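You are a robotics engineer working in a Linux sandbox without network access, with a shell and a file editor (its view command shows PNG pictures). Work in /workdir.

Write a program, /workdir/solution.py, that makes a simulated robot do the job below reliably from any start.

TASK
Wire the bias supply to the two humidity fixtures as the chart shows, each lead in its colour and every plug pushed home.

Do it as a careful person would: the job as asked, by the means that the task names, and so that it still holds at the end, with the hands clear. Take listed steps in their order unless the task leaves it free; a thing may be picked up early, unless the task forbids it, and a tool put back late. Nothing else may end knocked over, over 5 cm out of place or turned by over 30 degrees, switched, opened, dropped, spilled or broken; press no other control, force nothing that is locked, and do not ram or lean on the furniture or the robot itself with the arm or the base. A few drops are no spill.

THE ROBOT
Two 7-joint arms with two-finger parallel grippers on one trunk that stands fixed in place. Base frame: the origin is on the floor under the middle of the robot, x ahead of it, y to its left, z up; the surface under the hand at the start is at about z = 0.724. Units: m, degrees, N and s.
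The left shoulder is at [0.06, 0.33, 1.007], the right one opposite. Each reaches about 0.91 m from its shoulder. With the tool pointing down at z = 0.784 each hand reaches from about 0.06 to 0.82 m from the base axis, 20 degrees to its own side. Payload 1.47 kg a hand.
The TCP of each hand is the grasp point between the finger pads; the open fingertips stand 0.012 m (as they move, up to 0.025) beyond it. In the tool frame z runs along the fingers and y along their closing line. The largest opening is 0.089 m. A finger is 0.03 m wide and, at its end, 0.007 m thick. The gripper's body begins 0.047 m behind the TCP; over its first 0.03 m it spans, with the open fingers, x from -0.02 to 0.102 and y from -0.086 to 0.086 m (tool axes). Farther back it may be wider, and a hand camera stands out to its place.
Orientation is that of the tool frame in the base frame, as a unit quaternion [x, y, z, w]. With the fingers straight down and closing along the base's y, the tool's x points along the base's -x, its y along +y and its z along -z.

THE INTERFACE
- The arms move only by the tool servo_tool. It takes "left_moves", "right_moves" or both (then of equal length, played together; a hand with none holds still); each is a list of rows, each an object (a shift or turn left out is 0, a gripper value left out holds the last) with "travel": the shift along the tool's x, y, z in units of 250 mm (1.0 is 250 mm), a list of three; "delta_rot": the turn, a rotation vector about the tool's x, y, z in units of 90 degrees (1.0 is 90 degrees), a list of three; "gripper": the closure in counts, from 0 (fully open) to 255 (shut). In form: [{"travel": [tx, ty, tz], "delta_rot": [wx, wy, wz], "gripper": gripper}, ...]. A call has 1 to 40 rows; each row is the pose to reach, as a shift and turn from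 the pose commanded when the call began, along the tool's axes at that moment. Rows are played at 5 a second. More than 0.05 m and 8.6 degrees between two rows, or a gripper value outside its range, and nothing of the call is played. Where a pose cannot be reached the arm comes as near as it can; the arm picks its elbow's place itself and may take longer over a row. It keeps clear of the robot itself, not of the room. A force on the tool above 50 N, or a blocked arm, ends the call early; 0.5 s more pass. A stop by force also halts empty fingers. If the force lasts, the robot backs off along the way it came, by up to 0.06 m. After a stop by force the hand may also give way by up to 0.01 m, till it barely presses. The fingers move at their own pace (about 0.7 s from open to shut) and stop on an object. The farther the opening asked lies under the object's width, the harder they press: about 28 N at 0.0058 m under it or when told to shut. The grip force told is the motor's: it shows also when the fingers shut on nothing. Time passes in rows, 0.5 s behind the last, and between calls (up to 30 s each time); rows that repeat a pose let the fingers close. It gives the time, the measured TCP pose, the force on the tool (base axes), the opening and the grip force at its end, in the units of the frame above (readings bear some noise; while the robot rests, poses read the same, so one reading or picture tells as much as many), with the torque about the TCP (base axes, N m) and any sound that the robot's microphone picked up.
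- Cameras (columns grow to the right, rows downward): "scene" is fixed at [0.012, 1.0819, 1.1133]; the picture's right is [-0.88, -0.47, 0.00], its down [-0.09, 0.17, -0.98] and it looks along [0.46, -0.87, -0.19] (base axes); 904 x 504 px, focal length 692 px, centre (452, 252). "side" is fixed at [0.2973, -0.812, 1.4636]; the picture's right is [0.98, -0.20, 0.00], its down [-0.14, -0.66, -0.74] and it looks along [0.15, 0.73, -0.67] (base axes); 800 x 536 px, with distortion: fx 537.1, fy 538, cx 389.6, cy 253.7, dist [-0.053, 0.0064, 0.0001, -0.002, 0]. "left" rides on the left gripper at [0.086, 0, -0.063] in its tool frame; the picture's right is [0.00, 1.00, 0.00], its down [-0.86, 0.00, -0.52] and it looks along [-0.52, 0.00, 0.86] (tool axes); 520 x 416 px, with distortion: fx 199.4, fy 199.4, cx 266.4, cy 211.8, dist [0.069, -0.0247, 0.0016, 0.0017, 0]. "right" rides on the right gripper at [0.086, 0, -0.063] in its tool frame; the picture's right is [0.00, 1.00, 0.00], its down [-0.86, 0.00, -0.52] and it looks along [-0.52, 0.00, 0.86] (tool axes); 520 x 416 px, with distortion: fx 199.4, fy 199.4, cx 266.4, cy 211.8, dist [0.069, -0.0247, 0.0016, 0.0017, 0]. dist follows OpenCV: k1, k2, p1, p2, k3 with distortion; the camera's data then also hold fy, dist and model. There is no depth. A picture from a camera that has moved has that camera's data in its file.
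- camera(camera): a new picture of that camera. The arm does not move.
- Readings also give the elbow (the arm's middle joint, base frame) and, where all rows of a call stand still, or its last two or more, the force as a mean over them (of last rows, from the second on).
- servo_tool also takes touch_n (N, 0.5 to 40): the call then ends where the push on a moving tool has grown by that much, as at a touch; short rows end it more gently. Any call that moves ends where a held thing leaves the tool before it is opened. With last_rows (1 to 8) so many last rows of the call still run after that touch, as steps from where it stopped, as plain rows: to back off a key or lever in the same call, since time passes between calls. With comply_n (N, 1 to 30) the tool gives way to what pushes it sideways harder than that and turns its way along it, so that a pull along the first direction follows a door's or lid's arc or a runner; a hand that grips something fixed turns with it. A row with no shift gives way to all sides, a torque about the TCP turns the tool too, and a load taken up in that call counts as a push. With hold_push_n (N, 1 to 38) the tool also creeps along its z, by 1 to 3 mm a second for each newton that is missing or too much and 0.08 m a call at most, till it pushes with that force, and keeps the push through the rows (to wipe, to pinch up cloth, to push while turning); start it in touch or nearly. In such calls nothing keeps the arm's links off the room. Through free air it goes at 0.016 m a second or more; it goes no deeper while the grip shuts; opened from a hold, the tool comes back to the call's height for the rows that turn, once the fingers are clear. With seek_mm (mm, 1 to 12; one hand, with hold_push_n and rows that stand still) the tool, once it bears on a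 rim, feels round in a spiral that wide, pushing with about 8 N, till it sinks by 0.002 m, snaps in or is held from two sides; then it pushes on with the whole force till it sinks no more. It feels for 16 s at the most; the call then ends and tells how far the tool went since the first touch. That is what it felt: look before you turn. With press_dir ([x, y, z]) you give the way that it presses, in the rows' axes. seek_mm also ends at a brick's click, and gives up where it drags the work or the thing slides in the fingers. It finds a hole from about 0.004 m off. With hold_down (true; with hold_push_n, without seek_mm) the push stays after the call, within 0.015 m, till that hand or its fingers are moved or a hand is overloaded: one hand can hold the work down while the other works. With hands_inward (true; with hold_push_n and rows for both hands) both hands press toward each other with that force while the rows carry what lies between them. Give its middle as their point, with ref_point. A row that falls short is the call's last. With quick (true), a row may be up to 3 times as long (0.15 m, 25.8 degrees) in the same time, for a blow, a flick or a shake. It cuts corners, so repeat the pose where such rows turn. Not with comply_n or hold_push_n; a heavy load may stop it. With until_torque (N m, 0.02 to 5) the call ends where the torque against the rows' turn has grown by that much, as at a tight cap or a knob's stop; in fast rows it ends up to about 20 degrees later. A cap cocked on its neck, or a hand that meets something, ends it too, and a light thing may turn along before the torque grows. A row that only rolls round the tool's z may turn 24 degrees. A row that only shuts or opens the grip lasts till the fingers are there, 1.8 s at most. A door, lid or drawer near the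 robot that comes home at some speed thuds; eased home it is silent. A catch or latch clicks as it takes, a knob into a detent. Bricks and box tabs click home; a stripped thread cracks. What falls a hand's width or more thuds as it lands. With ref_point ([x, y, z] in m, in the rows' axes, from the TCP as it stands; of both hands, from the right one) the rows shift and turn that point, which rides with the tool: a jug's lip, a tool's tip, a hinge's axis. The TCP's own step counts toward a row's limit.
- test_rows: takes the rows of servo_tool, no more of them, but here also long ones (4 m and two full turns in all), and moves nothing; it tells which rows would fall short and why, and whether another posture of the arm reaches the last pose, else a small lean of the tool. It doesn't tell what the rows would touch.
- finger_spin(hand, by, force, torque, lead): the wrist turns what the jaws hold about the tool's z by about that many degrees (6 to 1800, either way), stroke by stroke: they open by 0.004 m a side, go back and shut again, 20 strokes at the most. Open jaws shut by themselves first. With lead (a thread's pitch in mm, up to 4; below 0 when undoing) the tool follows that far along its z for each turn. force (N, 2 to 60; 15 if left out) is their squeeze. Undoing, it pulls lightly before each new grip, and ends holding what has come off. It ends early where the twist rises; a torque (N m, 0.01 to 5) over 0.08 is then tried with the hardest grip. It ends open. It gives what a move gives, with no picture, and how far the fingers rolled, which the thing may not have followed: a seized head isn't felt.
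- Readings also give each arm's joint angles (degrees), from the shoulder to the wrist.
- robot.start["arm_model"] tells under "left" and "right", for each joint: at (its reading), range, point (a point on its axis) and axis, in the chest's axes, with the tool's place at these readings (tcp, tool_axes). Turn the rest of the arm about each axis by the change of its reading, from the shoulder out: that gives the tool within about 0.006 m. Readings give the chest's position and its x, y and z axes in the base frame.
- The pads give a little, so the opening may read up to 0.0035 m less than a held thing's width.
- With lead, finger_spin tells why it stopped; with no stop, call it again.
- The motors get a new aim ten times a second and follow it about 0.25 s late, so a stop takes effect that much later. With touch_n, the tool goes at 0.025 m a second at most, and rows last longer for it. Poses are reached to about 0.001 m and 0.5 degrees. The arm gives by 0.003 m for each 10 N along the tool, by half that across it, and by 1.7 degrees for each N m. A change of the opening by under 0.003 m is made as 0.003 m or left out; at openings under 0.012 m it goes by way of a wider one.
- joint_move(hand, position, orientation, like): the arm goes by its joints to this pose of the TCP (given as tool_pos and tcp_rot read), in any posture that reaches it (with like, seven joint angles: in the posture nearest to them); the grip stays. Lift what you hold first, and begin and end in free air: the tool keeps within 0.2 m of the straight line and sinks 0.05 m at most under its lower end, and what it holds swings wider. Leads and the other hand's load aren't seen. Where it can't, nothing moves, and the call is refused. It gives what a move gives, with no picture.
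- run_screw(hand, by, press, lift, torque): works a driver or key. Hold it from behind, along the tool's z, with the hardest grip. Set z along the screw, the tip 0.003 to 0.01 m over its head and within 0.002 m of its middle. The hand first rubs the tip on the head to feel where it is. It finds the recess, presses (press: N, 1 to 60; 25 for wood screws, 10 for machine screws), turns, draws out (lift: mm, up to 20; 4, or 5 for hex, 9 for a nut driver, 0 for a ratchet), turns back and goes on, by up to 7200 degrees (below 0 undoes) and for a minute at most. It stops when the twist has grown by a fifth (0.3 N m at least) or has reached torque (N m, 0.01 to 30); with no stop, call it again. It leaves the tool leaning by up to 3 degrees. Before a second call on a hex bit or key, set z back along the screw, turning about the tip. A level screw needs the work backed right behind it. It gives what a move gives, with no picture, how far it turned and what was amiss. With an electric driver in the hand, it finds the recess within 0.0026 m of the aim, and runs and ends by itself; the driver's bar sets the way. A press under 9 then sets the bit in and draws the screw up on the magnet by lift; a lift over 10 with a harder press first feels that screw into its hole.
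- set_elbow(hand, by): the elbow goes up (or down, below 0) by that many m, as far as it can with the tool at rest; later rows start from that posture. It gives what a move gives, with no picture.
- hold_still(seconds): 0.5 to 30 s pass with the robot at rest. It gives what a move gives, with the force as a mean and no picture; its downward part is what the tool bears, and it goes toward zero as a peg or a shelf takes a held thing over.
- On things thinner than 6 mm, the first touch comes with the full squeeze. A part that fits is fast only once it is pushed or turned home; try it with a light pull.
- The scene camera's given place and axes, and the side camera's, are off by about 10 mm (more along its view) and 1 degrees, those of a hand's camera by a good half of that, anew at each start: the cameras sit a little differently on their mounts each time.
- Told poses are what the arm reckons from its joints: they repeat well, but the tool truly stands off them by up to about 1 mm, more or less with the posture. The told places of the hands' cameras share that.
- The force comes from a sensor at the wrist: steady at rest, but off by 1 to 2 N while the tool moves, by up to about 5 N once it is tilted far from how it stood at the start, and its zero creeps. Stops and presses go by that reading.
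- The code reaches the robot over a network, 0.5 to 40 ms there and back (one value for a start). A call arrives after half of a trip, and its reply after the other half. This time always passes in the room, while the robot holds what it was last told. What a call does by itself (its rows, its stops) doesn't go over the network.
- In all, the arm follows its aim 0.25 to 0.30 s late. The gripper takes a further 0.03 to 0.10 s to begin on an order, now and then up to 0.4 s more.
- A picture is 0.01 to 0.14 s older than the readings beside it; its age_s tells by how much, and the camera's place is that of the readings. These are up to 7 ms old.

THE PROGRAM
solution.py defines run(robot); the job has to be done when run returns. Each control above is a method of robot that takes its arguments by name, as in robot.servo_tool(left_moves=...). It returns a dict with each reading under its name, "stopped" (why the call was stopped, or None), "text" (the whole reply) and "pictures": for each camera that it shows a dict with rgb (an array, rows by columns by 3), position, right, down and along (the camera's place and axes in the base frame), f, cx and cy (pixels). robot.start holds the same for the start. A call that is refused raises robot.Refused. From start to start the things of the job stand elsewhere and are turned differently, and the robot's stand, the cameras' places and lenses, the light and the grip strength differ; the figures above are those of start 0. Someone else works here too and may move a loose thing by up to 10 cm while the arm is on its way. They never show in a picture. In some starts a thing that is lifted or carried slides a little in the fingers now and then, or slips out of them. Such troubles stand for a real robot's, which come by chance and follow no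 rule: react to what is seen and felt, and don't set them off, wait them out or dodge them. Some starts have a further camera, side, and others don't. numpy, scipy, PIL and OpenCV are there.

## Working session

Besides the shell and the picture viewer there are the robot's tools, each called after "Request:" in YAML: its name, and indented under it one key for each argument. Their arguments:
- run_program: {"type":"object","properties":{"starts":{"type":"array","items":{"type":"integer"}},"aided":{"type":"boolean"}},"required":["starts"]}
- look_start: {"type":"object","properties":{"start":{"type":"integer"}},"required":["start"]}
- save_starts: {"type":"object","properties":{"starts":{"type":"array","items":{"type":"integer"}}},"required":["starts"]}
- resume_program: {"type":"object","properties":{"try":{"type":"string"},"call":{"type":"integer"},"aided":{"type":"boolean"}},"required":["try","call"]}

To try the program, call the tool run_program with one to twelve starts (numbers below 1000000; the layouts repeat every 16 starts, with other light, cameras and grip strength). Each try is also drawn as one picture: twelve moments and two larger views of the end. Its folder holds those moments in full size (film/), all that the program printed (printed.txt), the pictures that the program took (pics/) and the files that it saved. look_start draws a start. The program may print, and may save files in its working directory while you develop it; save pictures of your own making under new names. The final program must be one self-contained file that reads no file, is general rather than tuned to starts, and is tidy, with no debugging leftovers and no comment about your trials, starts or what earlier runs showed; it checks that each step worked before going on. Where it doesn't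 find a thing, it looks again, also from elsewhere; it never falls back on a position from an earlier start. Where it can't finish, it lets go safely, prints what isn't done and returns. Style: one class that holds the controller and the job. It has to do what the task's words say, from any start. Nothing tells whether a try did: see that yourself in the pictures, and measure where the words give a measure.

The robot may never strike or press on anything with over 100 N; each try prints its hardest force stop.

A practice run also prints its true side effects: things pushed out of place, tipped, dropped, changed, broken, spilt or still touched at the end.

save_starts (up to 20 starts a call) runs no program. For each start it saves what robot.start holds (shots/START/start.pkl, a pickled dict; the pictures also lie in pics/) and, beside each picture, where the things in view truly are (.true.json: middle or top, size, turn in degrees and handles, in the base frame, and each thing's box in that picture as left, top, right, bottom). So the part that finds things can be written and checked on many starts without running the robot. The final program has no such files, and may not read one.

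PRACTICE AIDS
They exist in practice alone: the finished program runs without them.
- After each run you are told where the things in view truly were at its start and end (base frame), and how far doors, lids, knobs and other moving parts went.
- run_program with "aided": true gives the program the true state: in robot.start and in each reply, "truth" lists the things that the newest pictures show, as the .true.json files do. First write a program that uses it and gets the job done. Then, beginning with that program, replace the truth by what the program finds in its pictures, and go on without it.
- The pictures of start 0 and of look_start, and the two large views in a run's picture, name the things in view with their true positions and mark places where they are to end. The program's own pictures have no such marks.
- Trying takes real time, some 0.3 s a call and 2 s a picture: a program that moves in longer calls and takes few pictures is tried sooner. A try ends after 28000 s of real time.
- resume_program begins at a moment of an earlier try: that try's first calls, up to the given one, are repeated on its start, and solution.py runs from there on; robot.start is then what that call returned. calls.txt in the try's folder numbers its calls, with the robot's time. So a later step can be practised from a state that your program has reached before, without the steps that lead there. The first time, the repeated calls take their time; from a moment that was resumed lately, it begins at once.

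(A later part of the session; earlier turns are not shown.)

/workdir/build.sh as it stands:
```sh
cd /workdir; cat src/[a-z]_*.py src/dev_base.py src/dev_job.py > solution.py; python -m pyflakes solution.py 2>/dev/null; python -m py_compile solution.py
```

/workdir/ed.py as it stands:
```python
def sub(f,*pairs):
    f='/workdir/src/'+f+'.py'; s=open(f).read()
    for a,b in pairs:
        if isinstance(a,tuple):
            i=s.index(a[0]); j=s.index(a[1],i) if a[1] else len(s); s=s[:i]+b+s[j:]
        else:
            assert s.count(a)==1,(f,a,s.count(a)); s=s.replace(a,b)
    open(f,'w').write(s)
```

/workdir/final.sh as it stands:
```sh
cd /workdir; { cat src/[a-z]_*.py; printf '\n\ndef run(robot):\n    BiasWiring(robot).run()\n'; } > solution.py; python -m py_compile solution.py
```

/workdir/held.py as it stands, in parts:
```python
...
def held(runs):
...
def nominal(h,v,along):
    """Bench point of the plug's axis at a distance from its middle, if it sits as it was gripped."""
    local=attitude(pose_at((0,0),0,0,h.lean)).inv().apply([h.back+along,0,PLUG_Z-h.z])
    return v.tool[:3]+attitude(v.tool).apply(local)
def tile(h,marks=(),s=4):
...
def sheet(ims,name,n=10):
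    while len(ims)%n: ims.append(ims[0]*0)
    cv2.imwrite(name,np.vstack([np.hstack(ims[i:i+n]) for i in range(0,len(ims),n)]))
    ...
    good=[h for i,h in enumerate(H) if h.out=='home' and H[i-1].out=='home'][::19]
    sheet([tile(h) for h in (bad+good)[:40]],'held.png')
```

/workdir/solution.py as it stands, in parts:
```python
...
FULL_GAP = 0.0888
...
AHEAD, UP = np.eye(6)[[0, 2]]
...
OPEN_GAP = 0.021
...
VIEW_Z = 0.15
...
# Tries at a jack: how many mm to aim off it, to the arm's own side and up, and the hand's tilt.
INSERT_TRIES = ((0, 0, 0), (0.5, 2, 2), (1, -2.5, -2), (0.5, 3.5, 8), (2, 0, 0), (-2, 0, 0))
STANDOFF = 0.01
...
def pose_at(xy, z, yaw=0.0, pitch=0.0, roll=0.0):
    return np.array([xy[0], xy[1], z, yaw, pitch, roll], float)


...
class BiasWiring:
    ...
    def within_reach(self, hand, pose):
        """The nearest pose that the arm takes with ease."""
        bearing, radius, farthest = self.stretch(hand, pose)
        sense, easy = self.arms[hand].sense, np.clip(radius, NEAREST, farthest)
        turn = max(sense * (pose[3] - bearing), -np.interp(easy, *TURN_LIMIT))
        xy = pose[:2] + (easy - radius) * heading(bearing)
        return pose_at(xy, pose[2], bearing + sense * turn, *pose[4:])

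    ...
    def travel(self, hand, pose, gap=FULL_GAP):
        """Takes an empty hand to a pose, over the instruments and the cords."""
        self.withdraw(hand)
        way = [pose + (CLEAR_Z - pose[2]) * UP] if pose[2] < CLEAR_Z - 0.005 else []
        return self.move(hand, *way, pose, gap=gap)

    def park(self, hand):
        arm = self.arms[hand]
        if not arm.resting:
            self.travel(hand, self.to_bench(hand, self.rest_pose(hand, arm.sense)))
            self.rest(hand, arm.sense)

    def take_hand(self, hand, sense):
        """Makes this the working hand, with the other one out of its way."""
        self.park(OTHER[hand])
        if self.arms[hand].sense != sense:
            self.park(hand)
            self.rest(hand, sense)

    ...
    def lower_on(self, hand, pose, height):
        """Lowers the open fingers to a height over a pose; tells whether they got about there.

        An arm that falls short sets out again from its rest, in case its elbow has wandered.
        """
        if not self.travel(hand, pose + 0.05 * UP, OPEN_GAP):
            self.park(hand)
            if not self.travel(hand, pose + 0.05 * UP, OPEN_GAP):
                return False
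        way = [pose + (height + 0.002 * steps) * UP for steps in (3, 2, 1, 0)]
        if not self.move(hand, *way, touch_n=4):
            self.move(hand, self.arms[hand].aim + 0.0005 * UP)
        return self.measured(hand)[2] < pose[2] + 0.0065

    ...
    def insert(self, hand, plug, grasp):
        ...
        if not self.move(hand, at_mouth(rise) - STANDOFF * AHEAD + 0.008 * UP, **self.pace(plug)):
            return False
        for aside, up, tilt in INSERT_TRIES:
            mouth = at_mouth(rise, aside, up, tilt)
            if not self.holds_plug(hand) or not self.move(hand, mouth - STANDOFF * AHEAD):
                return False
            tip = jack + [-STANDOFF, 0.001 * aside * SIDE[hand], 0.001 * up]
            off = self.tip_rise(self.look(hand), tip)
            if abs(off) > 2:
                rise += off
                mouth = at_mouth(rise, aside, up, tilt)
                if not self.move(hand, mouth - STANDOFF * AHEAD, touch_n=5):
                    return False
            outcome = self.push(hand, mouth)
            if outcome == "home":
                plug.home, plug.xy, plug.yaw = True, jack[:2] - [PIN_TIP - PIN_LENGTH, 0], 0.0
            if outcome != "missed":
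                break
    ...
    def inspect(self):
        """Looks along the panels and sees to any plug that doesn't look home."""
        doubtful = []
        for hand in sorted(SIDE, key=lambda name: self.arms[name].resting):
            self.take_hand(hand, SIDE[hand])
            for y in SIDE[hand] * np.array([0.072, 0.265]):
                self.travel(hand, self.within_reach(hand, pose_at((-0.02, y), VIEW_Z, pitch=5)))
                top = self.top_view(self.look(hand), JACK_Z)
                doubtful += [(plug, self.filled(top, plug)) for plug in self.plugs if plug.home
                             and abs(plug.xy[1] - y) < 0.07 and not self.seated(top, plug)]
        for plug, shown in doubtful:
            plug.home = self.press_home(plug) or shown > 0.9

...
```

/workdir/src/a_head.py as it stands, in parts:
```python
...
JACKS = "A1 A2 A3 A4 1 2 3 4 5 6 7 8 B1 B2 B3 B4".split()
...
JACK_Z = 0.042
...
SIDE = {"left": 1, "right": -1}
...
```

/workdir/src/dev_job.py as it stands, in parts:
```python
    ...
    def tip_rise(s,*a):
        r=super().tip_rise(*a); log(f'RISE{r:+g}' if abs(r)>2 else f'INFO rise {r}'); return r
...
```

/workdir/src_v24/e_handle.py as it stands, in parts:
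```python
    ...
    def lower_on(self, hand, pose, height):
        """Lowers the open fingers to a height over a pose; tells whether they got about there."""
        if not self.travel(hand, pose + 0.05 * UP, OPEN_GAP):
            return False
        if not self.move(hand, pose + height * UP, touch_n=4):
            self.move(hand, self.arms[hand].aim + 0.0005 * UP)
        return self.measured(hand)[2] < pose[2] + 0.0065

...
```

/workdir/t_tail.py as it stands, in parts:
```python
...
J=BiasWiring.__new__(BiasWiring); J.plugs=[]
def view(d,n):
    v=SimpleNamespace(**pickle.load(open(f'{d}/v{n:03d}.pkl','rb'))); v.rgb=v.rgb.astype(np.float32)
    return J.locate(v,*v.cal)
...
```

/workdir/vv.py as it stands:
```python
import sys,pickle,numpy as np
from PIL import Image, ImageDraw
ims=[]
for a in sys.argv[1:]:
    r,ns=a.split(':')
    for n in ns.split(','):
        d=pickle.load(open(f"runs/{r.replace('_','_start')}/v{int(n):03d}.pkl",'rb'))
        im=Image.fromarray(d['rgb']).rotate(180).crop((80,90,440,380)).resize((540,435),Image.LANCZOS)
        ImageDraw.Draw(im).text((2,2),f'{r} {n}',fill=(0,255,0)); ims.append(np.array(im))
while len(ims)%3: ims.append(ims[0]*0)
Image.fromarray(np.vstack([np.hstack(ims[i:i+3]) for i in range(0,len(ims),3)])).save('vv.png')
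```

Request:
run_program:
  starts: [4099,30004,40071,40088,50003,50020,50037,50054,50073,50090,50108,50125]

```text
start 4099: the program ran to its end; ended at 876 s after 557 calls; force stops 0; side effects: none; picture: runs/027_start4099/film.png
truly, at the start (base frame, m): red test lead middle [0.389, 0.303, 0.717]; red banana plug middle [0.498, 0.355, 0.72], turned -78.0 degrees; red banana plug middle [0.51, 0.3, 0.72], turned -78.0 degrees; black test lead middle [0.322, 0.011, 0.718]; black banana plug middle [0.431, 0.085, 0.72], turned -68.0 degrees; black banana plug middle [0.441, 0.03, 0.72], turned -69.0 degrees; yellow test lead middle [0.279, 0.117, 0.717]; yellow banana plug middle [0.387, 0.178, 0.72], turned -73.0 degrees; yellow banana plug middle [0.403, 0.125, 0.72], turned -73.0 degrees; blue test lead middle [0.339, -0.055, 0.718]; blue banana plug middle [0.447, -0.018, 0.72], turned -84.0 degrees; blue banana plug middle [0.465, -0.069, 0.72], turned -84.0 degrees; yellow test lead middle [0.321, -0.294, 0.717]; yellow banana plug middle [0.441, -0.301, 0.72], turned -106.0 degrees; yellow banana plug middle [0.426, -0.355, 0.72], turned -106.0 degrees; blue test lead middle [0.428, -0.283, 0.718]
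truly, at the end (base frame, m): red test lead middle [0.438, 0.137, 0.734]; red banana plug middle [0.534, 0.243, 0.756], turned -85.0 degrees; red banana plug middle [0.552, 0.051, 0.756], turned -85.0 degrees; black test lead middle [0.449, 0.103, 0.739]; black banana plug middle [0.556, 0.015, 0.756], turned -85.0 degrees; black banana plug middle [0.538, 0.207, 0.756], turned -84.0 degrees; yellow test lead middle [0.46, 0.028, 0.736]; yellow banana plug middle [0.541, 0.171, 0.756], turned -84.0 degrees; yellow banana plug middle [0.566, -0.092, 0.756], turned -85.0 degrees; blue test lead middle [0.466, -0.006, 0.736]; blue banana plug middle [0.544, 0.135, 0.756], turned -84.0 degrees; blue banana plug middle [0.569, -0.128, 0.756], turned -85.0 degrees; yellow test lead middle [0.481, -0.161, 0.739]; yellow banana plug middle [0.559, -0.021, 0.756], turned -84.0 degrees; yellow banana plug middle [0.584, -0.285, 0.756], turned -85.0 degrees; blue test lead middle [0.474, -0.198, 0.74]

start 30004: the program ran to its end; ended at 1223 s after 684 calls; force stops 0; side effects: none; picture: runs/027_start30004/film.png
truly, at the start (base frame, m): red test lead middle [0.346, 0.328, 0.73]; red banana plug middle [0.467, 0.317, 0.734], turned -109.0 degrees; red banana plug middle [0.448, 0.264, 0.734], turned -109.0 degrees; black test lead middle [0.397, 0.03, 0.73]; black banana plug middle [0.502, 0.1, 0.734], turned -69.0 degrees; black banana plug middle [0.522, 0.048, 0.734], turned -69.0 degrees; yellow test lead middle [0.354, 0.174, 0.73]; yellow banana plug middle [0.476, 0.197, 0.734], turned -92.0 degrees; yellow banana plug middle [0.474, 0.141, 0.734], turned -93.0 degrees; blue test lead middle [0.458, -0.045, 0.73]; blue banana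 plug middle [0.569, 0.006, 0.734], turned -79.0 degrees; blue banana plug middle [0.579, -0.049, 0.734], turned -79.0 degrees; yellow test lead middle [0.419, -0.385, 0.73]; yellow banana plug middle [0.511, -0.306, 0.734], turned -62.0 degrees; yellow banana plug middle [0.535, -0.357, 0.734], turned -58.0 degrees; blue test lead middle [0.51, -0.362, 0.731]
truly, at the end (base frame, m): red test lead middle [0.509, 0.144, 0.752]; red banana plug middle [0.603, 0.246, 0.77], turned -83.0 degrees; red banana plug middle [0.626, 0.054, 0.769], turned -82.0 degrees; black test lead middle [0.508, 0.1, 0.746]; black banana plug middle [0.607, 0.21, 0.77], turned -83.0 degrees; black banana plug middle [0.631, 0.019, 0.77], turned -83.0 degrees; yellow test lead middle [0.534, 0.031, 0.749]; yellow banana plug middle [0.612, 0.174, 0.77], turned -83.0 degrees; yellow banana plug middle [0.644, -0.089, 0.77], turned -83.0 degrees; blue test lead middle [0.542, -0.004, 0.748]; blue banana plug middle [0.616, 0.139, 0.77], turned -83.0 degrees; blue banana plug middle [0.649, -0.124, 0.77], turned -83.0 degrees; yellow test lead middle [0.564, -0.17, 0.753]; yellow banana plug middle [0.635, -0.017, 0.77], turned -82.0 degrees; yellow banana plug middle [0.668, -0.28, 0.77], turned -83.0 degrees; blue test lead middle [0.558, -0.196, 0.751]

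start 40071: the program ran to its end; ended at 816 s after 488 calls; force stops 0; side effects: none; picture: runs/027_start40071/film.png
truly, at the start (base frame, m): red test lead middle [0.389, 0.204, 0.722]; red banana plug middle [0.504, 0.24, 0.725], turned -86.0 degrees; red banana plug middle [0.508, 0.184, 0.725], turned -86.0 degrees; black test lead middle [0.463, 0.074, 0.722]; black banana plug middle [0.586, 0.043, 0.725], turned -117.0 degrees; black banana plug middle [0.561, -0.007, 0.725], turned -117.0 degrees; yellow test lead middle [0.469, 0.204, 0.726]; yellow banana plug middle [0.576, 0.146, 0.725], turned -132.0 degrees; yellow banana plug middle [0.538, 0.104, 0.725], turned -132.0 degrees; blue test lead middle [0.393, -0.079, 0.722]; blue banana plug middle [0.513, -0.061, 0.725], turned -95.0 degrees; blue banana plug middle [0.508, -0.116, 0.725], turned -95.0 degrees; yellow test lead middle [0.382, -0.34, 0.722]; yellow banana plug middle [0.502, -0.354, 0.725], turned -110.0 degrees; yellow banana plug middle [0.483, -0.406, 0.725], turned -110.0 degrees; blue test lead middle [0.344, -0.226, 0.722]
truly, at the end (base frame, m): red test lead middle [0.53, 0.089, 0.742]; red banana plug middle [0.652, 0.164, 0.761], turned -100.0 degrees; red banana plug middle [0.617, -0.026, 0.761], turned -100.0 degrees; black test lead middle [0.518, 0.055, 0.737]; black banana plug middle [0.646, 0.129, 0.761], turned -100.0 degrees; black banana plug middle [0.611, -0.061, 0.761], turned -101.0 degrees; yellow test lead middle [0.52, -0.02, 0.741]; yellow banana plug middle [0.639, 0.093, 0.761], turned -100.0 degrees; yellow banana plug middle [0.591, -0.167, 0.762], turned -101.0 degrees; blue test lead middle [0.519, -0.056,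 0.741]; blue banana plug middle [0.633, 0.058, 0.761], turned -100.0 degrees; blue banana plug middle [0.585, -0.203, 0.761], turned -101.0 degrees; yellow test lead middle [0.491, -0.21, 0.744]; yellow banana plug middle [0.604, -0.097, 0.761], turned -100.0 degrees; yellow banana plug middle [0.557, -0.357, 0.761], turned -101.0 degrees; blue test lead middle [0.477, -0.243, 0.738]

start 40088: the program ran to its end; ended at 921 s after 550 calls; force stops 0; side effects: none; picture: runs/027_start40088/film.png
truly, at the start (base frame, m): red test lead middle [0.612, 0.275, 0.72]; red banana plug middle [0.732, 0.261, 0.724], turned -110.0 degrees; red banana plug middle [0.713, 0.209, 0.724], turned -110.0 degrees; black test lead middle [0.437, 0.046, 0.72]; black banana plug middle [0.559, 0.006, 0.724], turned -123.0 degrees; black banana plug middle [0.528, -0.041, 0.724], turned -123.0 degrees; yellow test lead middle [0.398, 0.139, 0.72]; yellow banana plug middle [0.517, 0.107, 0.724], turned -118.0 degrees; yellow banana plug middle [0.491, 0.058, 0.724], turned -118.0 degrees; blue test lead middle [0.404, -0.122, 0.721]; blue banana plug middle [0.521, -0.088, 0.724], turned -88.0 degrees; blue banana plug middle [0.523, -0.144, 0.724], turned -91.0 degrees; yellow test lead middle [0.286, -0.38, 0.72]; yellow banana plug middle [0.403, -0.351, 0.724], turned -89.0 degrees; yellow banana plug middle [0.404, -0.407, 0.724], turned -89.0 degrees; blue test lead middle [0.327, -0.251, 0.72]
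truly, at the end (base frame, m): red test lead middle [0.536, 0.059, 0.738]; red banana plug middle [0.659, 0.133, 0.76], turned -101.0 degrees; red banana plug middle [0.62, -0.056, 0.76], turned -102.0 degrees; black test lead middle [0.522, 0.024, 0.736]; black banana plug middle [0.652, 0.098, 0.76], turned -102.0 degrees; black banana plug middle [0.613, -0.091, 0.76], turned -102.0 degrees; yellow test lead middle [0.525, -0.046, 0.739]; yellow banana plug middle [0.645, 0.063, 0.76], turned -101.0 degrees; yellow banana plug middle [0.591, -0.197, 0.76], turned -102.0 degrees; blue test lead middle [0.523, -0.083, 0.748]; blue banana plug middle [0.584, -0.232, 0.76], turned -102.0 degrees; blue banana plug middle [0.637, 0.028, 0.76], turned 2.0 degrees; yellow test lead middle [0.49, -0.237, 0.741]; yellow banana plug middle [0.605, -0.126, 0.76], turned -102.0 degrees; yellow banana plug middle [0.552, -0.386, 0.76], turned -102.0 degrees; blue test lead middle [0.474, -0.271, 0.737]

start 50003: the program ran to its end; ended at 920 s after 556 calls; force stops 0; side effects: none; picture: runs/027_start50003/film.png
truly, at the start (base frame, m): red test lead middle [0.389, 0.303, 0.716]; red banana plug middle [0.498, 0.355, 0.72], turned -78.0 degrees; red banana plug middle [0.51, 0.3, 0.72], turned -78.0 degrees; black test lead middle [0.322, 0.011, 0.717]; black banana plug middle [0.431, 0.085, 0.72], turned -68.0 degrees; black banana plug middle [0.441, 0.03, 0.72], turned -69.0 degrees; yellow test lead middle [0.279, 0.117, 0.716]; yellow banana plug middle [0.387, 0.178, 0.72], turned -73.0 degrees; yellow banana plug middle [0.403, 0.125, 0.72], turned -73.0 degrees; blue test lead middle [0.339, -0.055, 0.717]; blue banana plug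 middle [0.447, -0.018, 0.72], turned -84.0 degrees; blue banana plug middle [0.465, -0.069, 0.72], turned -84.0 degrees; yellow test lead middle [0.321, -0.294, 0.716]; yellow banana plug middle [0.441, -0.301, 0.72], turned -106.0 degrees; yellow banana plug middle [0.426, -0.355, 0.72], turned -106.0 degrees; blue test lead middle [0.428, -0.283, 0.717]
truly, at the end (base frame, m): red test lead middle [0.438, 0.137, 0.733]; red banana plug middle [0.534, 0.243, 0.756], turned -85.0 degrees; red banana plug middle [0.552, 0.051, 0.756], turned -85.0 degrees; black test lead middle [0.45, 0.103, 0.738]; black banana plug middle [0.556, 0.015, 0.756], turned -85.0 degrees; black banana plug middle [0.538, 0.207, 0.756], turned -84.0 degrees; yellow test lead middle [0.46, 0.029, 0.735]; yellow banana plug middle [0.541, 0.171, 0.756], turned -84.0 degrees; yellow banana plug middle [0.566, -0.092, 0.756], turned -85.0 degrees; blue test lead middle [0.466, -0.006, 0.735]; blue banana plug middle [0.544, 0.135, 0.756], turned -84.0 degrees; blue banana plug middle [0.569, -0.128, 0.756], turned -85.0 degrees; yellow test lead middle [0.481, -0.164, 0.738]; yellow banana plug middle [0.559, -0.021, 0.756], turned -84.0 degrees; yellow banana plug middle [0.584, -0.285, 0.756], turned -85.0 degrees; blue test lead middle [0.473, -0.196, 0.736]

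start 50020: the program ran to its end; ended at 991 s after 566 calls; force stops 0; side effects: none; picture: runs/027_start50020/film.png
truly, at the start (base frame, m): red test lead middle [0.346, 0.328, 0.729]; red banana plug middle [0.467, 0.317, 0.733], turned -109.0 degrees; red banana plug middle [0.448, 0.264, 0.733], turned -109.0 degrees; black test lead middle [0.397, 0.03, 0.729]; black banana plug middle [0.502, 0.1, 0.733], turned -69.0 degrees; black banana plug middle [0.522, 0.048, 0.733], turned -69.0 degrees; yellow test lead middle [0.354, 0.174, 0.729]; yellow banana plug middle [0.476, 0.197, 0.733], turned -92.0 degrees; yellow banana plug middle [0.474, 0.141, 0.733], turned -93.0 degrees; blue test lead middle [0.458, -0.045, 0.729]; blue banana plug middle [0.569, 0.006, 0.733], turned -79.0 degrees; blue banana plug middle [0.579, -0.049, 0.733], turned -79.0 degrees; yellow test lead middle [0.419, -0.385, 0.729]; yellow banana plug middle [0.511, -0.306, 0.733], turned -62.0 degrees; yellow banana plug middle [0.535, -0.357, 0.733], turned -58.0 degrees; blue test lead middle [0.51, -0.362, 0.73]
truly, at the end (base frame, m): red test lead middle [0.509, 0.144, 0.751]; red banana plug middle [0.603, 0.246, 0.769], turned -83.0 degrees; red banana plug middle [0.626, 0.054, 0.769], turned -83.0 degrees; black test lead middle [0.508, 0.1, 0.745]; black banana plug middle [0.607, 0.21, 0.769], turned -83.0 degrees; black banana plug middle [0.631, 0.019, 0.769], turned -83.0 degrees; yellow test lead middle [0.534, 0.033, 0.749]; yellow banana plug middle [0.612, 0.174, 0.769], turned -83.0 degrees; yellow banana plug middle [0.644, -0.089, 0.769], turned -83.0 degrees; blue test lead middle [0.542, -0.004, 0.747]; blue banana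 plug middle [0.616, 0.139, 0.769], turned -83.0 degrees; blue banana plug middle [0.649, -0.124, 0.769], turned -83.0 degrees; yellow test lead middle [0.562, -0.16, 0.751]; yellow banana plug middle [0.635, -0.017, 0.769], turned -83.0 degrees; yellow banana plug middle [0.668, -0.28, 0.769], turned -83.0 degrees; blue test lead middle [0.557, -0.198, 0.749]

start 50037: the program ran to its end; ended at 985 s after 588 calls; force stops 0; side effects: none; picture: runs/027_start50037/film.png
truly, at the start (base frame, m): red test lead middle [0.461, 0.24, 0.732]; red banana plug middle [0.582, 0.23, 0.736], turned -108.0 degrees; red banana plug middle [0.565, 0.177, 0.736], turned -108.0 degrees; black test lead middle [0.498, 0.057, 0.732]; black banana plug middle [0.622, 0.084, 0.736], turned -91.0 degrees; black banana plug middle [0.621, 0.028, 0.736], turned -91.0 degrees; yellow test lead middle [0.549, 0.21, 0.733]; yellow banana plug middle [0.673, 0.208, 0.736], turned -108.0 degrees; yellow banana plug middle [0.656, 0.155, 0.736], turned -108.0 degrees; blue test lead middle [0.519, -0.025, 0.732]; blue banana plug middle [0.64, -0.026, 0.736], turned -104.0 degrees; blue banana plug middle [0.626, -0.08, 0.736], turned -104.0 degrees; yellow test lead middle [0.414, -0.298, 0.732]; yellow banana plug middle [0.535, -0.299, 0.736], turned -104.0 degrees; yellow banana plug middle [0.521, -0.354, 0.736], turned -104.0 degrees; blue test lead middle [0.421, -0.195, 0.732]
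truly, at the end (base frame, m): red test lead middle [0.6, 0.134, 0.753]; red banana plug middle [0.722, 0.21, 0.772], turned -100.0 degrees; red banana plug middle [0.688, 0.02, 0.772], turned -100.0 degrees; black test lead middle [0.587, 0.098, 0.748]; black banana plug middle [0.715, 0.175, 0.772], turned -100.0 degrees; black banana plug middle [0.681, -0.015, 0.772], turned -100.0 degrees; yellow test lead middle [0.601, 0.023, 0.763]; yellow banana plug middle [0.662, -0.122, 0.772], turned -100.0 degrees; yellow banana plug middle [0.709, 0.139, 0.772], turned -100.0 degrees; blue test lead middle [0.59, -0.009, 0.749]; blue banana plug middle [0.703, 0.104, 0.772], turned -100.0 degrees; blue banana plug middle [0.656, -0.157, 0.772], turned -100.0 degrees; yellow test lead middle [0.56, -0.166, 0.758]; yellow banana plug middle [0.675, -0.051, 0.772], turned -100.0 degrees; yellow banana plug middle [0.628, -0.311, 0.772], turned -100.0 degrees; blue test lead middle [0.546, -0.199, 0.751]

start 50054: the program ran to its end; ended at 852 s after 497 calls; force stops 0; side effects: none; picture: runs/027_start50054/film.png
truly, at the start (base frame, m): red test lead middle [0.484, 0.283, 0.727]; red banana plug middle [0.6, 0.249, 0.73], turned -120.0 degrees; red banana plug middle [0.573, 0.201, 0.73], turned -120.0 degrees; black test lead middle [0.409, 0.048, 0.727]; black banana plug middle [0.536, 0.032, 0.731], turned -109.0 degrees; black banana plug middle [0.517, -0.02, 0.73], turned -109.0 degrees; yellow test lead middle [0.474, 0.079, 0.728]; yellow banana plug middle [0.592, 0.116, 0.73], turned -85.0 degrees; yellow banana plug middle [0.597, 0.061, 0.73], turned -85.0 degrees; blue test lead middle [0.44, -0.053, 0.727]; blue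 banana plug middle [0.56, -0.068, 0.73], turned -111.0 degrees; blue banana plug middle [0.54, -0.121, 0.73], turned -111.0 degrees; yellow test lead middle [0.302, -0.341, 0.727]; yellow banana plug middle [0.422, -0.36, 0.73], turned -113.0 degrees; yellow banana plug middle [0.4, -0.412, 0.73], turned -113.0 degrees; blue test lead middle [0.338, -0.242, 0.728]
truly, at the end (base frame, m): red test lead middle [0.536, 0.075, 0.748]; red banana plug middle [0.662, 0.146, 0.766], turned -103.0 degrees; red banana plug middle [0.619, -0.042, 0.766], turned -103.0 degrees; black test lead middle [0.523, 0.041, 0.742]; black banana plug middle [0.654, 0.111, 0.766], turned -103.0 degrees; black banana plug middle [0.611, -0.077, 0.766], turned -103.0 degrees; yellow test lead middle [0.522, -0.034, 0.748]; yellow banana plug middle [0.646, 0.076, 0.766], turned -103.0 degrees; yellow banana plug middle [0.587, -0.183, 0.766], turned -103.0 degrees; blue test lead middle [0.519, -0.068, 0.748]; blue banana plug middle [0.638, 0.041, 0.766], turned -103.0 degrees; blue banana plug middle [0.579, -0.218, 0.766], turned -103.0 degrees; yellow test lead middle [0.485, -0.221, 0.749]; yellow banana plug middle [0.603, -0.112, 0.766], turned -103.0 degrees; yellow banana plug middle [0.544, -0.371, 0.766], turned -103.0 degrees; blue test lead middle [0.468, -0.255, 0.744]

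start 50073: the program ran to its end; ended at 1003 s after 626 calls; force stops 0; side effects: none; picture: runs/027_start50073/film.png
truly, at the start (base frame, m): red test lead middle [0.529, 0.209, 0.724]; red banana plug middle [0.628, 0.279, 0.728], turned -68.0 degrees; red banana plug middle [0.649, 0.227, 0.728], turned -68.0 degrees; black test lead middle [0.37, 0.005, 0.725]; black banana plug middle [0.511, 0.031, 0.728], turned -88.0 degrees; black banana plug middle [0.471, -0.015, 0.728], turned -75.0 degrees; yellow test lead middle [0.431, 0.211, 0.725]; yellow banana plug middle [0.538, 0.148, 0.728], turned -131.0 degrees; yellow banana plug middle [0.499, 0.108, 0.728], turned -134.0 degrees; blue test lead middle [0.366, -0.054, 0.725]; blue banana plug middle [0.486, -0.067, 0.728], turned -108.0 degrees; blue banana plug middle [0.468, -0.119, 0.728], turned -110.0 degrees; yellow test lead middle [0.247, -0.337, 0.724]; yellow banana plug middle [0.356, -0.283, 0.728], turned -77.0 degrees; yellow banana plug middle [0.368, -0.338, 0.728], turned -77.0 degrees; blue test lead middle [0.345, -0.275, 0.727]
truly, at the end (base frame, m): red test lead middle [0.505, 0.081, 0.745]; red banana plug middle [0.626, 0.161, 0.764], turned -99.0 degrees; red banana plug middle [0.596, -0.03, 0.764], turned -99.0 degrees; black test lead middle [0.495, 0.053, 0.741]; black banana plug middle [0.62, 0.125, 0.764], turned -99.0 degrees; black banana plug middle [0.591, -0.065, 0.764], turned -99.0 degrees; yellow test lead middle [0.501, -0.027, 0.741]; yellow banana plug middle [0.615, 0.09, 0.764], turned -99.0 degrees; yellow banana plug middle [0.574, -0.172, 0.764], turned -99.0 degrees; blue test lead middle [0.5, -0.06, 0.741]; blue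 banana plug middle [0.609, 0.054, 0.764], turned -99.0 degrees; blue banana plug middle [0.568, -0.207, 0.764], turned -99.0 degrees; yellow test lead middle [0.475, -0.218, 0.745]; yellow banana plug middle [0.585, -0.101, 0.764], turned -99.0 degrees; yellow banana plug middle [0.544, -0.362, 0.764], turned -99.0 degrees; blue test lead middle [0.463, -0.258, 0.746]

start 50090: the program ran to its end; ended at 766 s after 456 calls; force stops 0; side effects: none; picture: runs/027_start50090/film.png
truly, at the start (base frame, m): red test lead middle [0.394, 0.204, 0.72]; red banana plug middle [0.507, 0.247, 0.724], turned -83.0 degrees; red banana plug middle [0.515, 0.191, 0.724], turned -83.0 degrees; black test lead middle [0.42, 0.012, 0.72]; black banana plug middle [0.547, 0.007, 0.724], turned -103.0 degrees; black banana plug middle [0.532, -0.047, 0.724], turned -105.0 degrees; yellow test lead middle [0.41, 0.099, 0.72]; yellow banana plug middle [0.53, 0.134, 0.724], turned -82.0 degrees; yellow banana plug middle [0.53, 0.078, 0.724], turned -91.0 degrees; blue test lead middle [0.346, -0.087, 0.72]; blue banana plug middle [0.467, -0.082, 0.724], turned -101.0 degrees; blue banana plug middle [0.456, -0.137, 0.724], turned -101.0 degrees; yellow test lead middle [0.286, -0.41, 0.72]; yellow banana plug middle [0.401, -0.401, 0.724], turned -99.0 degrees; yellow banana plug middle [0.402, -0.455, 0.724], turned -101.0 degrees; blue test lead middle [0.335, -0.34, 0.72]
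truly, at the end (base frame, m): red test lead middle [0.489, 0.059, 0.741]; red banana plug middle [0.61, 0.138, 0.76], turned -99.0 degrees; red banana plug middle [0.579, -0.053, 0.76], turned -99.0 degrees; black test lead middle [0.477, 0.023, 0.736]; black banana plug middle [0.604, 0.102, 0.76], turned -99.0 degrees; black banana plug middle [0.573, -0.088, 0.76], turned -99.0 degrees; yellow test lead middle [0.491, -0.046, 0.744]; yellow banana plug middle [0.555, -0.195, 0.76], turned -99.0 degrees; yellow banana plug middle [0.598, 0.067, 0.76], turned -23.0 degrees; blue test lead middle [0.481, -0.085, 0.741]; blue banana plug middle [0.592, 0.031, 0.76], turned -99.0 degrees; blue banana plug middle [0.55, -0.23, 0.76], turned -99.0 degrees; yellow test lead middle [0.456, -0.24, 0.743]; yellow banana plug middle [0.567, -0.124, 0.76], turned -99.0 degrees; yellow banana plug middle [0.525, -0.385, 0.76], turned -99.0 degrees; blue test lead middle [0.441, -0.274, 0.738]

start 50108: the program ran to its end; ended at 823 s after 522 calls; force stops 0; side effects: none; picture: runs/027_start50108/film.png
truly, at the start (base frame, m): red test lead middle [0.44, 0.354, 0.722]; red banana plug middle [0.56, 0.336, 0.725], turned -112.0 degrees; red banana plug middle [0.539, 0.284, 0.725], turned -112.0 degrees; black test lead middle [0.383, 0.066, 0.723]; black banana plug middle [0.507, 0.093, 0.725], turned -90.0 degrees; black banana plug middle [0.507, 0.036, 0.725], turned -93.0 degrees; yellow test lead middle [0.396, 0.126, 0.722]; yellow banana plug middle [0.493, 0.204, 0.725], turned -64.0 degrees; yellow banana plug middle [0.517, 0.154, 0.725], turned -67.0 degrees; blue test lead middle [0.426, -0.079, 0.722]; blue banana plug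 middle [0.528, -0.012, 0.725], turned -70.0 degrees; blue banana plug middle [0.546, -0.065, 0.725], turned -70.0 degrees; yellow test lead middle [0.478, -0.384, 0.723]; yellow banana plug middle [0.578, -0.316, 0.725], turned -67.0 degrees; yellow banana plug middle [0.598, -0.368, 0.725], turned -72.0 degrees; blue test lead middle [0.468, -0.257, 0.722]
truly, at the end (base frame, m): red test lead middle [0.49, 0.122, 0.743]; red banana plug middle [0.582, 0.235, 0.761], turned -81.0 degrees; red banana plug middle [0.61, 0.044, 0.761], turned -82.0 degrees; black test lead middle [0.5, 0.072, 0.738]; black banana plug middle [0.587, 0.199, 0.761], turned -81.0 degrees; black banana plug middle [0.615, 0.009, 0.761], turned -82.0 degrees; yellow test lead middle [0.52, 0.023, 0.74]; yellow banana plug middle [0.592, 0.164, 0.761], turned -81.0 degrees; yellow banana plug middle [0.631, -0.098, 0.761], turned -82.0 degrees; blue test lead middle [0.527, -0.017, 0.741]; blue banana plug middle [0.598, 0.128, 0.761], turned -81.0 degrees; blue banana plug middle [0.637, -0.134, 0.761], turned -82.0 degrees; yellow test lead middle [0.561, -0.166, 0.755]; yellow banana plug middle [0.621, -0.027, 0.761], turned 99.0 degrees; yellow banana plug middle [0.66, -0.289, 0.761], turned 98.0 degrees; blue test lead middle [0.547, -0.209, 0.74]

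start 50125: the program ran to its end; ended at 936 s after 526 calls; force stops 0; side effects: none; picture: runs/027_start50125/film.png
truly, at the start (base frame, m): red test lead middle [0.376, 0.27, 0.713]; red banana plug middle [0.476, 0.34, 0.717], turned -69.0 degrees; red banana plug middle [0.496, 0.287, 0.717], turned -69.0 degrees; black test lead middle [0.386, -0.011, 0.713]; black banana plug middle [0.487, 0.066, 0.717], turned -65.0 degrees; black banana plug middle [0.51, 0.015, 0.717], turned -65.0 degrees; yellow test lead middle [0.439, 0.095, 0.713]; yellow banana plug middle [0.538, 0.17, 0.717], turned -66.0 degrees; yellow banana plug middle [0.56, 0.119, 0.717], turned -66.0 degrees; blue test lead middle [0.434, -0.107, 0.714]; blue banana plug middle [0.525, -0.026, 0.717], turned -62.0 degrees; blue banana plug middle [0.551, -0.076, 0.717], turned -59.0 degrees; yellow test lead middle [0.503, -0.439, 0.713]; yellow banana plug middle [0.569, -0.338, 0.717], turned -47.0 degrees; yellow banana plug middle [0.608, -0.379, 0.717], turned -47.0 degrees; blue test lead middle [0.5, -0.331, 0.713]
truly, at the end (base frame, m): red test lead middle [0.492, 0.117, 0.734]; red banana plug middle [0.574, 0.235, 0.753], turned -76.0 degrees; red banana plug middle [0.618, 0.048, 0.753], turned -77.0 degrees; black test lead middle [0.494, 0.082, 0.73]; black banana plug middle [0.582, 0.2, 0.753], turned -77.0 degrees; black banana plug middle [0.626, 0.013, 0.753], turned -77.0 degrees; yellow test lead middle [0.528, 0.014, 0.734]; yellow banana plug middle [0.59, 0.165, 0.753], turned -77.0 degrees; yellow banana plug middle [0.651, -0.093, 0.753], turned -77.0 degrees; blue test lead middle [0.57, -0.037, 0.749]; blue banana plug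 middle [0.599, 0.13, 0.753], turned 104.0 degrees; blue banana plug middle [0.659, -0.128, 0.753], turned 103.0 degrees; yellow test lead middle [0.576, -0.173, 0.736]; yellow banana plug middle [0.635, -0.023, 0.753], turned -77.0 degrees; yellow banana plug middle [0.695, -0.28, 0.753], turned -77.0 degrees; blue test lead middle [0.577, -0.209, 0.728]
```

```bash
cd /workdir && python sm.py 027 | sed -E 's/S[0-9]+:([AB0-9]+)\([^)]*\)c[0-9]+/\1/g' | cut -c1-330
```

```text
== 027_start30004
bla>A2 LOST:2:35 2 pull 2 home A2 home True
red>A1 A1 home 1 PUTDOWN 1 RISE+6.5 home True
blu>4 B2 pull B2 home 4 pull 4 PUTDOWN 4 pull 4 PUTDOWN 4 HOIST <#540 pop> home 4 PUTDOWN 4 PUTDOWN 4 HOIST <#590 pop> home 4 pull 4 pull 4 pull 4 home True
END 16 real 3055.028 1222.8 pulls 11 grip 28 outs 0
== 027_start40071
bla>A2 2 RISE+2.5 missed home A2 home True
yel>A3 A3 pull A3 missed home 5 RISE+3 home True
CHECK unseated 69 A1 0.99
CHECK pressed A1 True
END 16 real 1729.066 815.5 pulls 4 grip 28 outs 0
== 027_start40088
red>A1 1 pull 1 home LOST:A1:34 A1 HOIST <#160 pop> home A1 home True
yel>A3 A3 pull A3 home 5 pull 5 pull 5 home True
blu>A4 6 home LOST:A4:70 A4 HOIST <#450 pop> home A4 home True
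END 16 real 2010.475 921.3 pulls 6 grip 28 outs 0
== 027_start4099
yel>A3 5 pull A3 pull A3 home 5 pull 5 home True
blu>4 B2 pull 4 pull 4 pull 4 pull 4 home B2 home True
END 16 real 1907.692 876.0 pulls 12 grip 28 outs 0
== 027_start50003
red>A1 1 home A1 pull A1 RISE-3.5 home True
red>7 7 pull B3 home 7 missed home True
CHECK unseated 76 7 0.96
CHECK pressed 7 True
END 16 real 1990.823 919.5 pulls 8 grip 28 outs 0
== 027_start50020
bla>A2 LOST:2:30 2 pull 2 home A2 home True
red>A1 A1 home 1 PUTDOWN 1 PICKFAIL 1 pull 1 home True
yel>3 B1 pull 3 pull B1 pull B1 home 3 home True
CHECK unseated 73 1 1.0
CHECK pressed 1 True
END 16 real 2013.671 990.9 pulls 9 grip 28 outs 0
== 027_start50037
yel>A3 5 pull 5 pull 5 pull A3 pull 5 PICKFAIL A3 pull A3 home 5 pull 5 home True
red>A1 A1 home 1 RISE+3 home True
red>7 LOST:7:70 7 pull 7 home B3 home True
END 16 real 1960.816 985.4 pulls 10 grip 28 outs 0
== 027_start50054
yel>A3 5 pull A3 pull A3 pull A3 home 5 home True
END 16 real 1893.220 852.4 pulls 8 grip 28 outs 1
== 027_start50073
blu>A4 6 home A4 pull A4 pull A4 HOIST <#163 pop> home A4 missed home True
yel>3 B1 pull B1 pull B1 pull B1 home 3 home True
blu>4 4 pull B2 pull B2 missed home 4 home True
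CHECK unseated 81 B1 1.0
CHECK unseated 81 B3 0.96
CHECK unseated 81 B4 0.5
CHECK pressed B1 True
CHECK pressed B3 True
CHECK pressed B4 True
END 16 real 2113.087 1003.4 pulls 12 grip 28 outs 4
== 027_start50090
yel>A3 5 pull 5 pull 5 pull 5 home A3 pull A3 home True
END 16 real 1677.251 766.0 pulls 6 grip 28 outs 0
== 027_start50108
yel>3 B1 pull 3 pull 3 pull B1 pull B1 home 3 home True
CHECK unseated 62 B2 1.0
CHECK unseated 62 B3 0.98
CHECK unseated 62 B4 0.88
CHECK pressed B2 True
CHECK pressed B3 True
CHECK pressed B4 True
END 16 real 1708.136 822.9 pulls 9 grip 28 outs 2
== 027_start50125
yel>A3 5 pull 5 pull 5 pull A3 pull A3 home 5 PUTDOWN 5 pull 5 home True
CHECK unseated 64 B3 1.0
CHECK pressed B3 True
END 16 real 2092.535 935.8 pulls 10 grip 28 outs 0
```

```bash
cd /workdir && cat > held5.py <<'EOF'
from held import *
H=held(['027']); ims=[]
for i,h in enumerate(H):
    v=view(h.d,h.n); h.first=H[i-1].out!='missed'
    h.r=J.tip_rise(v,nominal(h,v,0.028)); h.r2=J.tip_rise(v,np.r_[v.jacks[JACKS.index(h.jack),:2],JACK_Z]-[0.01,0,0])
    if h.out!='home' or not h.first or abs(h.r2)>2: print(h.d[14:],h.n,v.hand,h.colour,h.jack,'z',h.z,'r',h.r,h.r2,h.out,'depth',round(12+h.err[0][0],1),'F',h.F[0]); ims.append(tile(h))
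for d in sorted({h.d for h in H}):
    print(d[14:],[(hand,np.median([h.r2 for h in H if h.d==d and h.first and view(h.d,h.n).hand==hand] or [9]).item()) for hand in SIDE])
sheet(ims,'held.png',7)
EOF
python held5.py; python vv.py 027_50073:81 027_50108:62 027_50003:76; python - <<'EOF'
import cv2,numpy as np
a=cv2.imread('/workdir/held.png');b=cv2.imread('/workdir/vv.png');b=cv2.resize(b,(a.shape[1],int(b.shape[0]*a.shape[1]/b.shape[1])));cv2.imwrite('/workdir/held.png',np.vstack([a,b]))
EOF
```

```text
30004 50 right red 1 z 0.0296 r 7.0 6.5 home depth 9.2 F [-8.2 -3.9  3. ]
40071 21 left black 2 z 0.0269 r 2.0 2.5 missed depth 0.5 F [-26.3   7.7   5.7]
40071 23 left black 2 z 0.0269 r 4.5 3.5 home depth 8.5 F [-7.3  1.8 -0.4]
40071 33 left yellow A3 z 0.0274 r -2.5 -1.5 missed depth 2.0 F [-29.1   1.   10. ]
40071 35 left yellow A3 z 0.0274 r -2.0 0.0 home depth 6.8 F [-14.8   0.5   3.3]
40071 37 right yellow 5 z 0.0271 r 3.0 3.0 home depth 9.3 F [-5.7 -1.5  2.3]
50003 28 left red A1 z 0.0267 r -3.5 -3.5 home depth 10.2 F [-3.4 -0.7 -1.7]
50003 43 right red 7 z 0.0267 r -1.0 -1.0 missed depth 2.3 F [-26.1   1.4   7.4]
50003 45 right red 7 z 0.0267 r -1.0 1.5 home depth 10.1 F [-3.3 -1.2 -2.8]
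50037 59 left red 1 z 0.0268 r 2.5 3.0 home depth 9.6 F [-9.2  1.   3.9]
50073 32 right blue A4 z 0.0259 r -1.5 -0.5 missed depth 2.6 F [-16.2  -8.    5. ]
50073 34 right blue A4 z 0.0259 r -1.5 0.0 home depth 8.8 F [-5.2 -0.5 -0.4]
50073 70 right blue B2 z 0.027 r 0.0 -0.5 missed depth 3.2 F [-21.2  -1.3   9.1]
50073 72 right blue B2 z 0.027 r -0.5 1.5 home depth 9.5 F [-4.9  0.9 -1.8]
30004 [('left', -0.25), ('right', 0.0)]
40071 [('left', 1.5), ('right', 0.75)]
40088 [('left', 0.0), ('right', 0.0)]
4099 [('left', -0.5), ('right', 0.5)]
50003 [('left', -0.5), ('right', 0.5)]
50020 [('left', 0.0), ('right', 0.0)]
50037 [('left', 0.0), ('right', 0.5)]
50054 [('left', -1.0), ('right', 0.0)]
50073 [('left', 0.5), ('right', -0.5)]
50090 [('left', 0.0), ('right', 0.5)]
50108 [('left', 0.0), ('right', 0.0)]
50125 [('left', 0.75), ('right', 0.0)]
```

View /workdir/held.png

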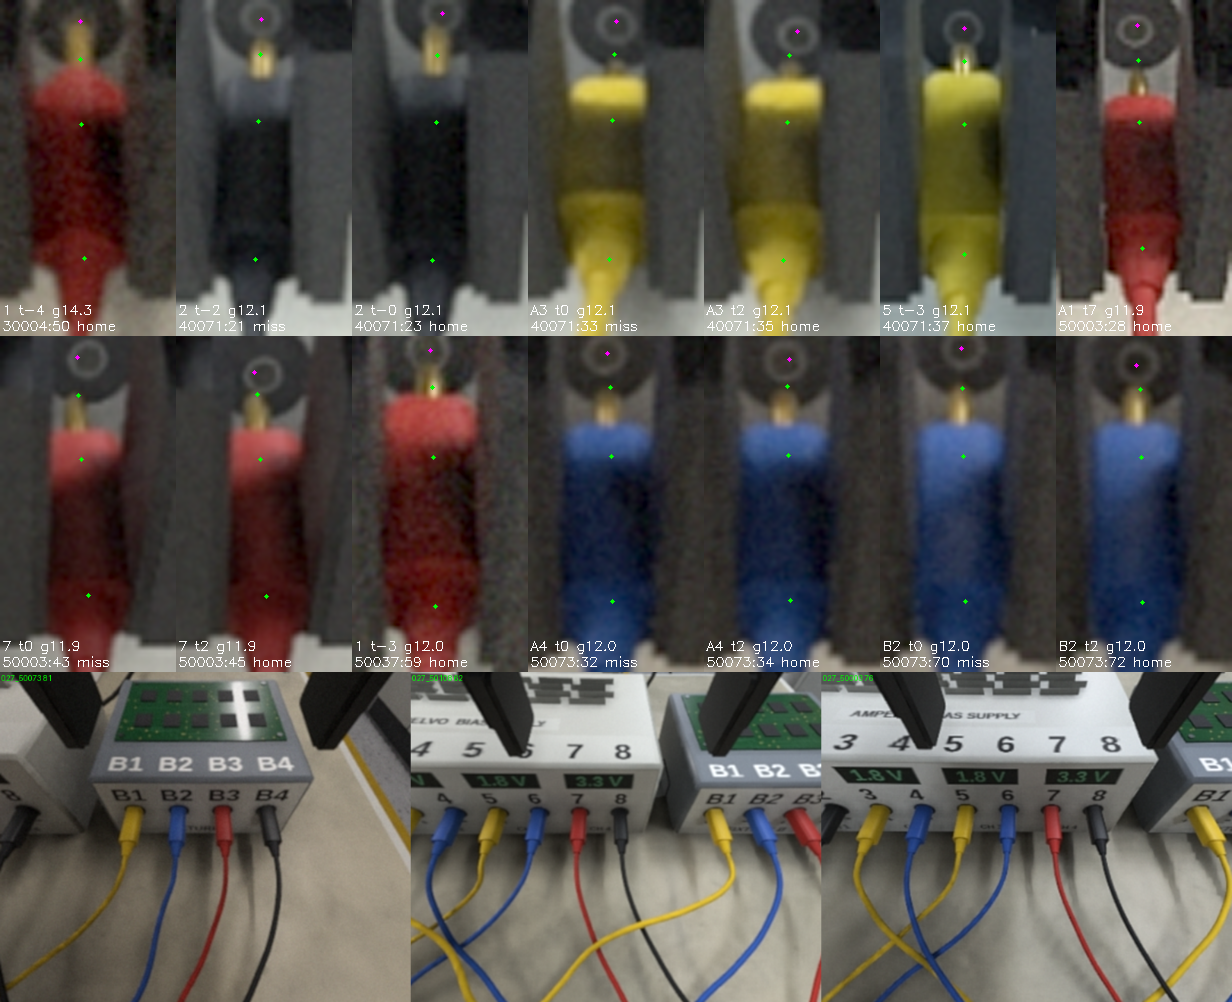

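```bash
cd /workdir && grep -h "OUT" runs/027_start{50108,50073,50054}/log.txt runs/026_start40105/log.txt | sed -e 's/\.0\b//g' -e 's/ F \[[^]]*\]//' | cut -c1-170; python - <<'EOF'
from held import *
H=[h for h in held(['026','027']) if h.out=='home' and h.mouth[4]==h.lean]
print(len(H),'first-push Fz',np.percentile([h.F[0][2] for h in H],[2,16,50,84,98]))
from ed import sub
sub('a_head',('INSERT_TRIES = ((0, 0, 0), (0.5, 2, 2), (1, -2.5, -2), (0.5, 3.5, 8), (2, 0, 0), (-2, 0, 0))',
 'INSERT_TRIES = ((0, 0.8, 0), (0.5, 2.5, 2), (1, -2, -2), (0.5, 4, 8), (2, 1, 0), (-2, 1, 0))'))
sub('e_handle',('            if abs(off) > 2:\n','            if not -2.5 < off < 3.5:\n'),
('''        """Lowers the open fingers to a height over a pose; tells whether they got about there.

        An arm that falls short sets out again from its rest, in case its elbow has wandered.
        """
        if not self.travel(hand, pose + 0.05 * UP, OPEN_GAP):
            self.park(hand)
            if not self.travel(hand, pose + 0.05 * UP, OPEN_GAP):
                return False
''','''        """Lowers the open fingers to a height over a pose; tells whether they got about there."""
        if not self.approach(hand, pose + 0.05 * UP, OPEN_GAP):
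            return False
'''))
sub('b_motion',('''    def take_hand(self, hand, sense):''','''    def approach(self, hand, pose, gap=FULL_GAP):
        """Travels to a pose; an arm that falls short sets out again with its elbow reset."""
        if self.travel(hand, pose, gap):
            return True
        self.park(hand)
        return self.travel(hand, pose, gap)

    def take_hand(self, hand, sense):'''))
sub('g_job',('''self.travel(hand, self.within_reach(hand, pose_at((-0.02, y), VIEW_Z, pitch=5)))''','''self.approach(hand, self.within_reach(hand, pose_at((-0.02, y), VIEW_Z, pitch=5)))'''))
EOF
sh build.sh; timeout 400 python mock.py 0.2 014_100 2>&1 | tail -1; sh final.sh; cp solution.py final_v28.py; wc -l solution.py; awk 'length>100' solution.py; grep -n "open(\|pickle\|print(\|^class \|^def " solution.py
```

```text
  #209 t322.8 l [-81.3 393.4 75 -30 0 0] err [39.4 -17.1 67.5 23.9 -15.4 0.5] gap 20.4/0 q [-171, -22, 175, 105, 3, 69, -175]   OUT
  #475 t757.4 r [-20 -265 150 0 5 0] err [0.2 147.1 -0.3 -0.5 0.2 -0.7] gap 88.8/0 q [-163, -26, 175, 101, 1, 49, -176]   OUT
  #391 t588 r [-271 -275.4 43 23 0 0] err [17.8 28.9 0.5 -0.1 -0 0] gap 2.7/28 q [-123, 63, 95, 168, -79, 65, -150]   OUT
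  #403 t605.6 r [-271.6 -275.2 43 19 0 0] err [19.1 27.1 0.6 0.1 0 0.1] gap 3.2/28 q [-124, 61, 96, 168, -78, 63, -147]   OUT
  #410 t617.2 r [-272.5 -249.4 75 20 0 0] err [-1 -0.4 19.3 -0 0.1 0.1] gap 20.8/0 q [-160, 44, 142, 176, -35, 47, -175]   OUT
  #414 t624.9 r [-272.5 -249.4 75 20 0 0] err [-0.6 0.7 30.1 -0.2 0.1 -0.1] gap 21.2/0 q [-119, 107, 108, 168, -76, 110, -142]   OUT
  #183 t267.6 r [-263.6 -253.3 43 48.3 0 0] err [8.7 9.8 -0.1 2.3 0 0.1] gap 8.8/28 q [-120, 64, 96, 168, -78, 66, -172]   OUT
  #114 t145.7 r [-272.1 -275.1 43 23 0 0] err [15.8 25 0.1 0.1 0.1 -0] gap 2.9/28 q [-124, 67, 94, 168, -82, 68, -151]   OUT
  #126 t163.3 r [-272.9 -274.4 43 21 0 0] err [17.6 23.3 0 0 -0.1 -0.1] gap 3.2/28 q [-123, 65, 94, 168, -81, 66, -149]   OUT
  #133 t174.4 r [-273.9 -249.9 75 20 0 0] err [-0.5 0.1 30.1 0.1 0.4 0.3] gap 20.9/0 q [-119, 110, 107, 168, -78, 113, -143]   OUT
  #137 t182.3 r [-273.9 -249.9 75 20 0 0] err [-0.2 0.7 30.1 0.2 0.2 -0.1] gap 20.3/0 q [-119, 110, 107, 168, -78, 112, -142]   OUT
381 first-push Fz [-1.14  1.    2.    2.8   3.8 ]
014_100 8
1240 solution.py
98:def heading(yaw):
103:def wrap(angle):
108:def ramp(value, none, full):
112:def grid(along, across):
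116:def place(points, xy, yaw):
121:def on_bench(xy):
126:def lane(plug):
131:def in_bow(plug, xy):
139:def attitude(pose):
144:def pose_at(xy, z, yaw=0.0, pitch=0.0, roll=0.0):
148:def grasp_at(xy, yaw, lean):
154:class BiasWiring:
1204:            print(f"A move was refused: {refusal}")
1235:            print(f"Not done: {item}.")
1239:def run(robot):
```

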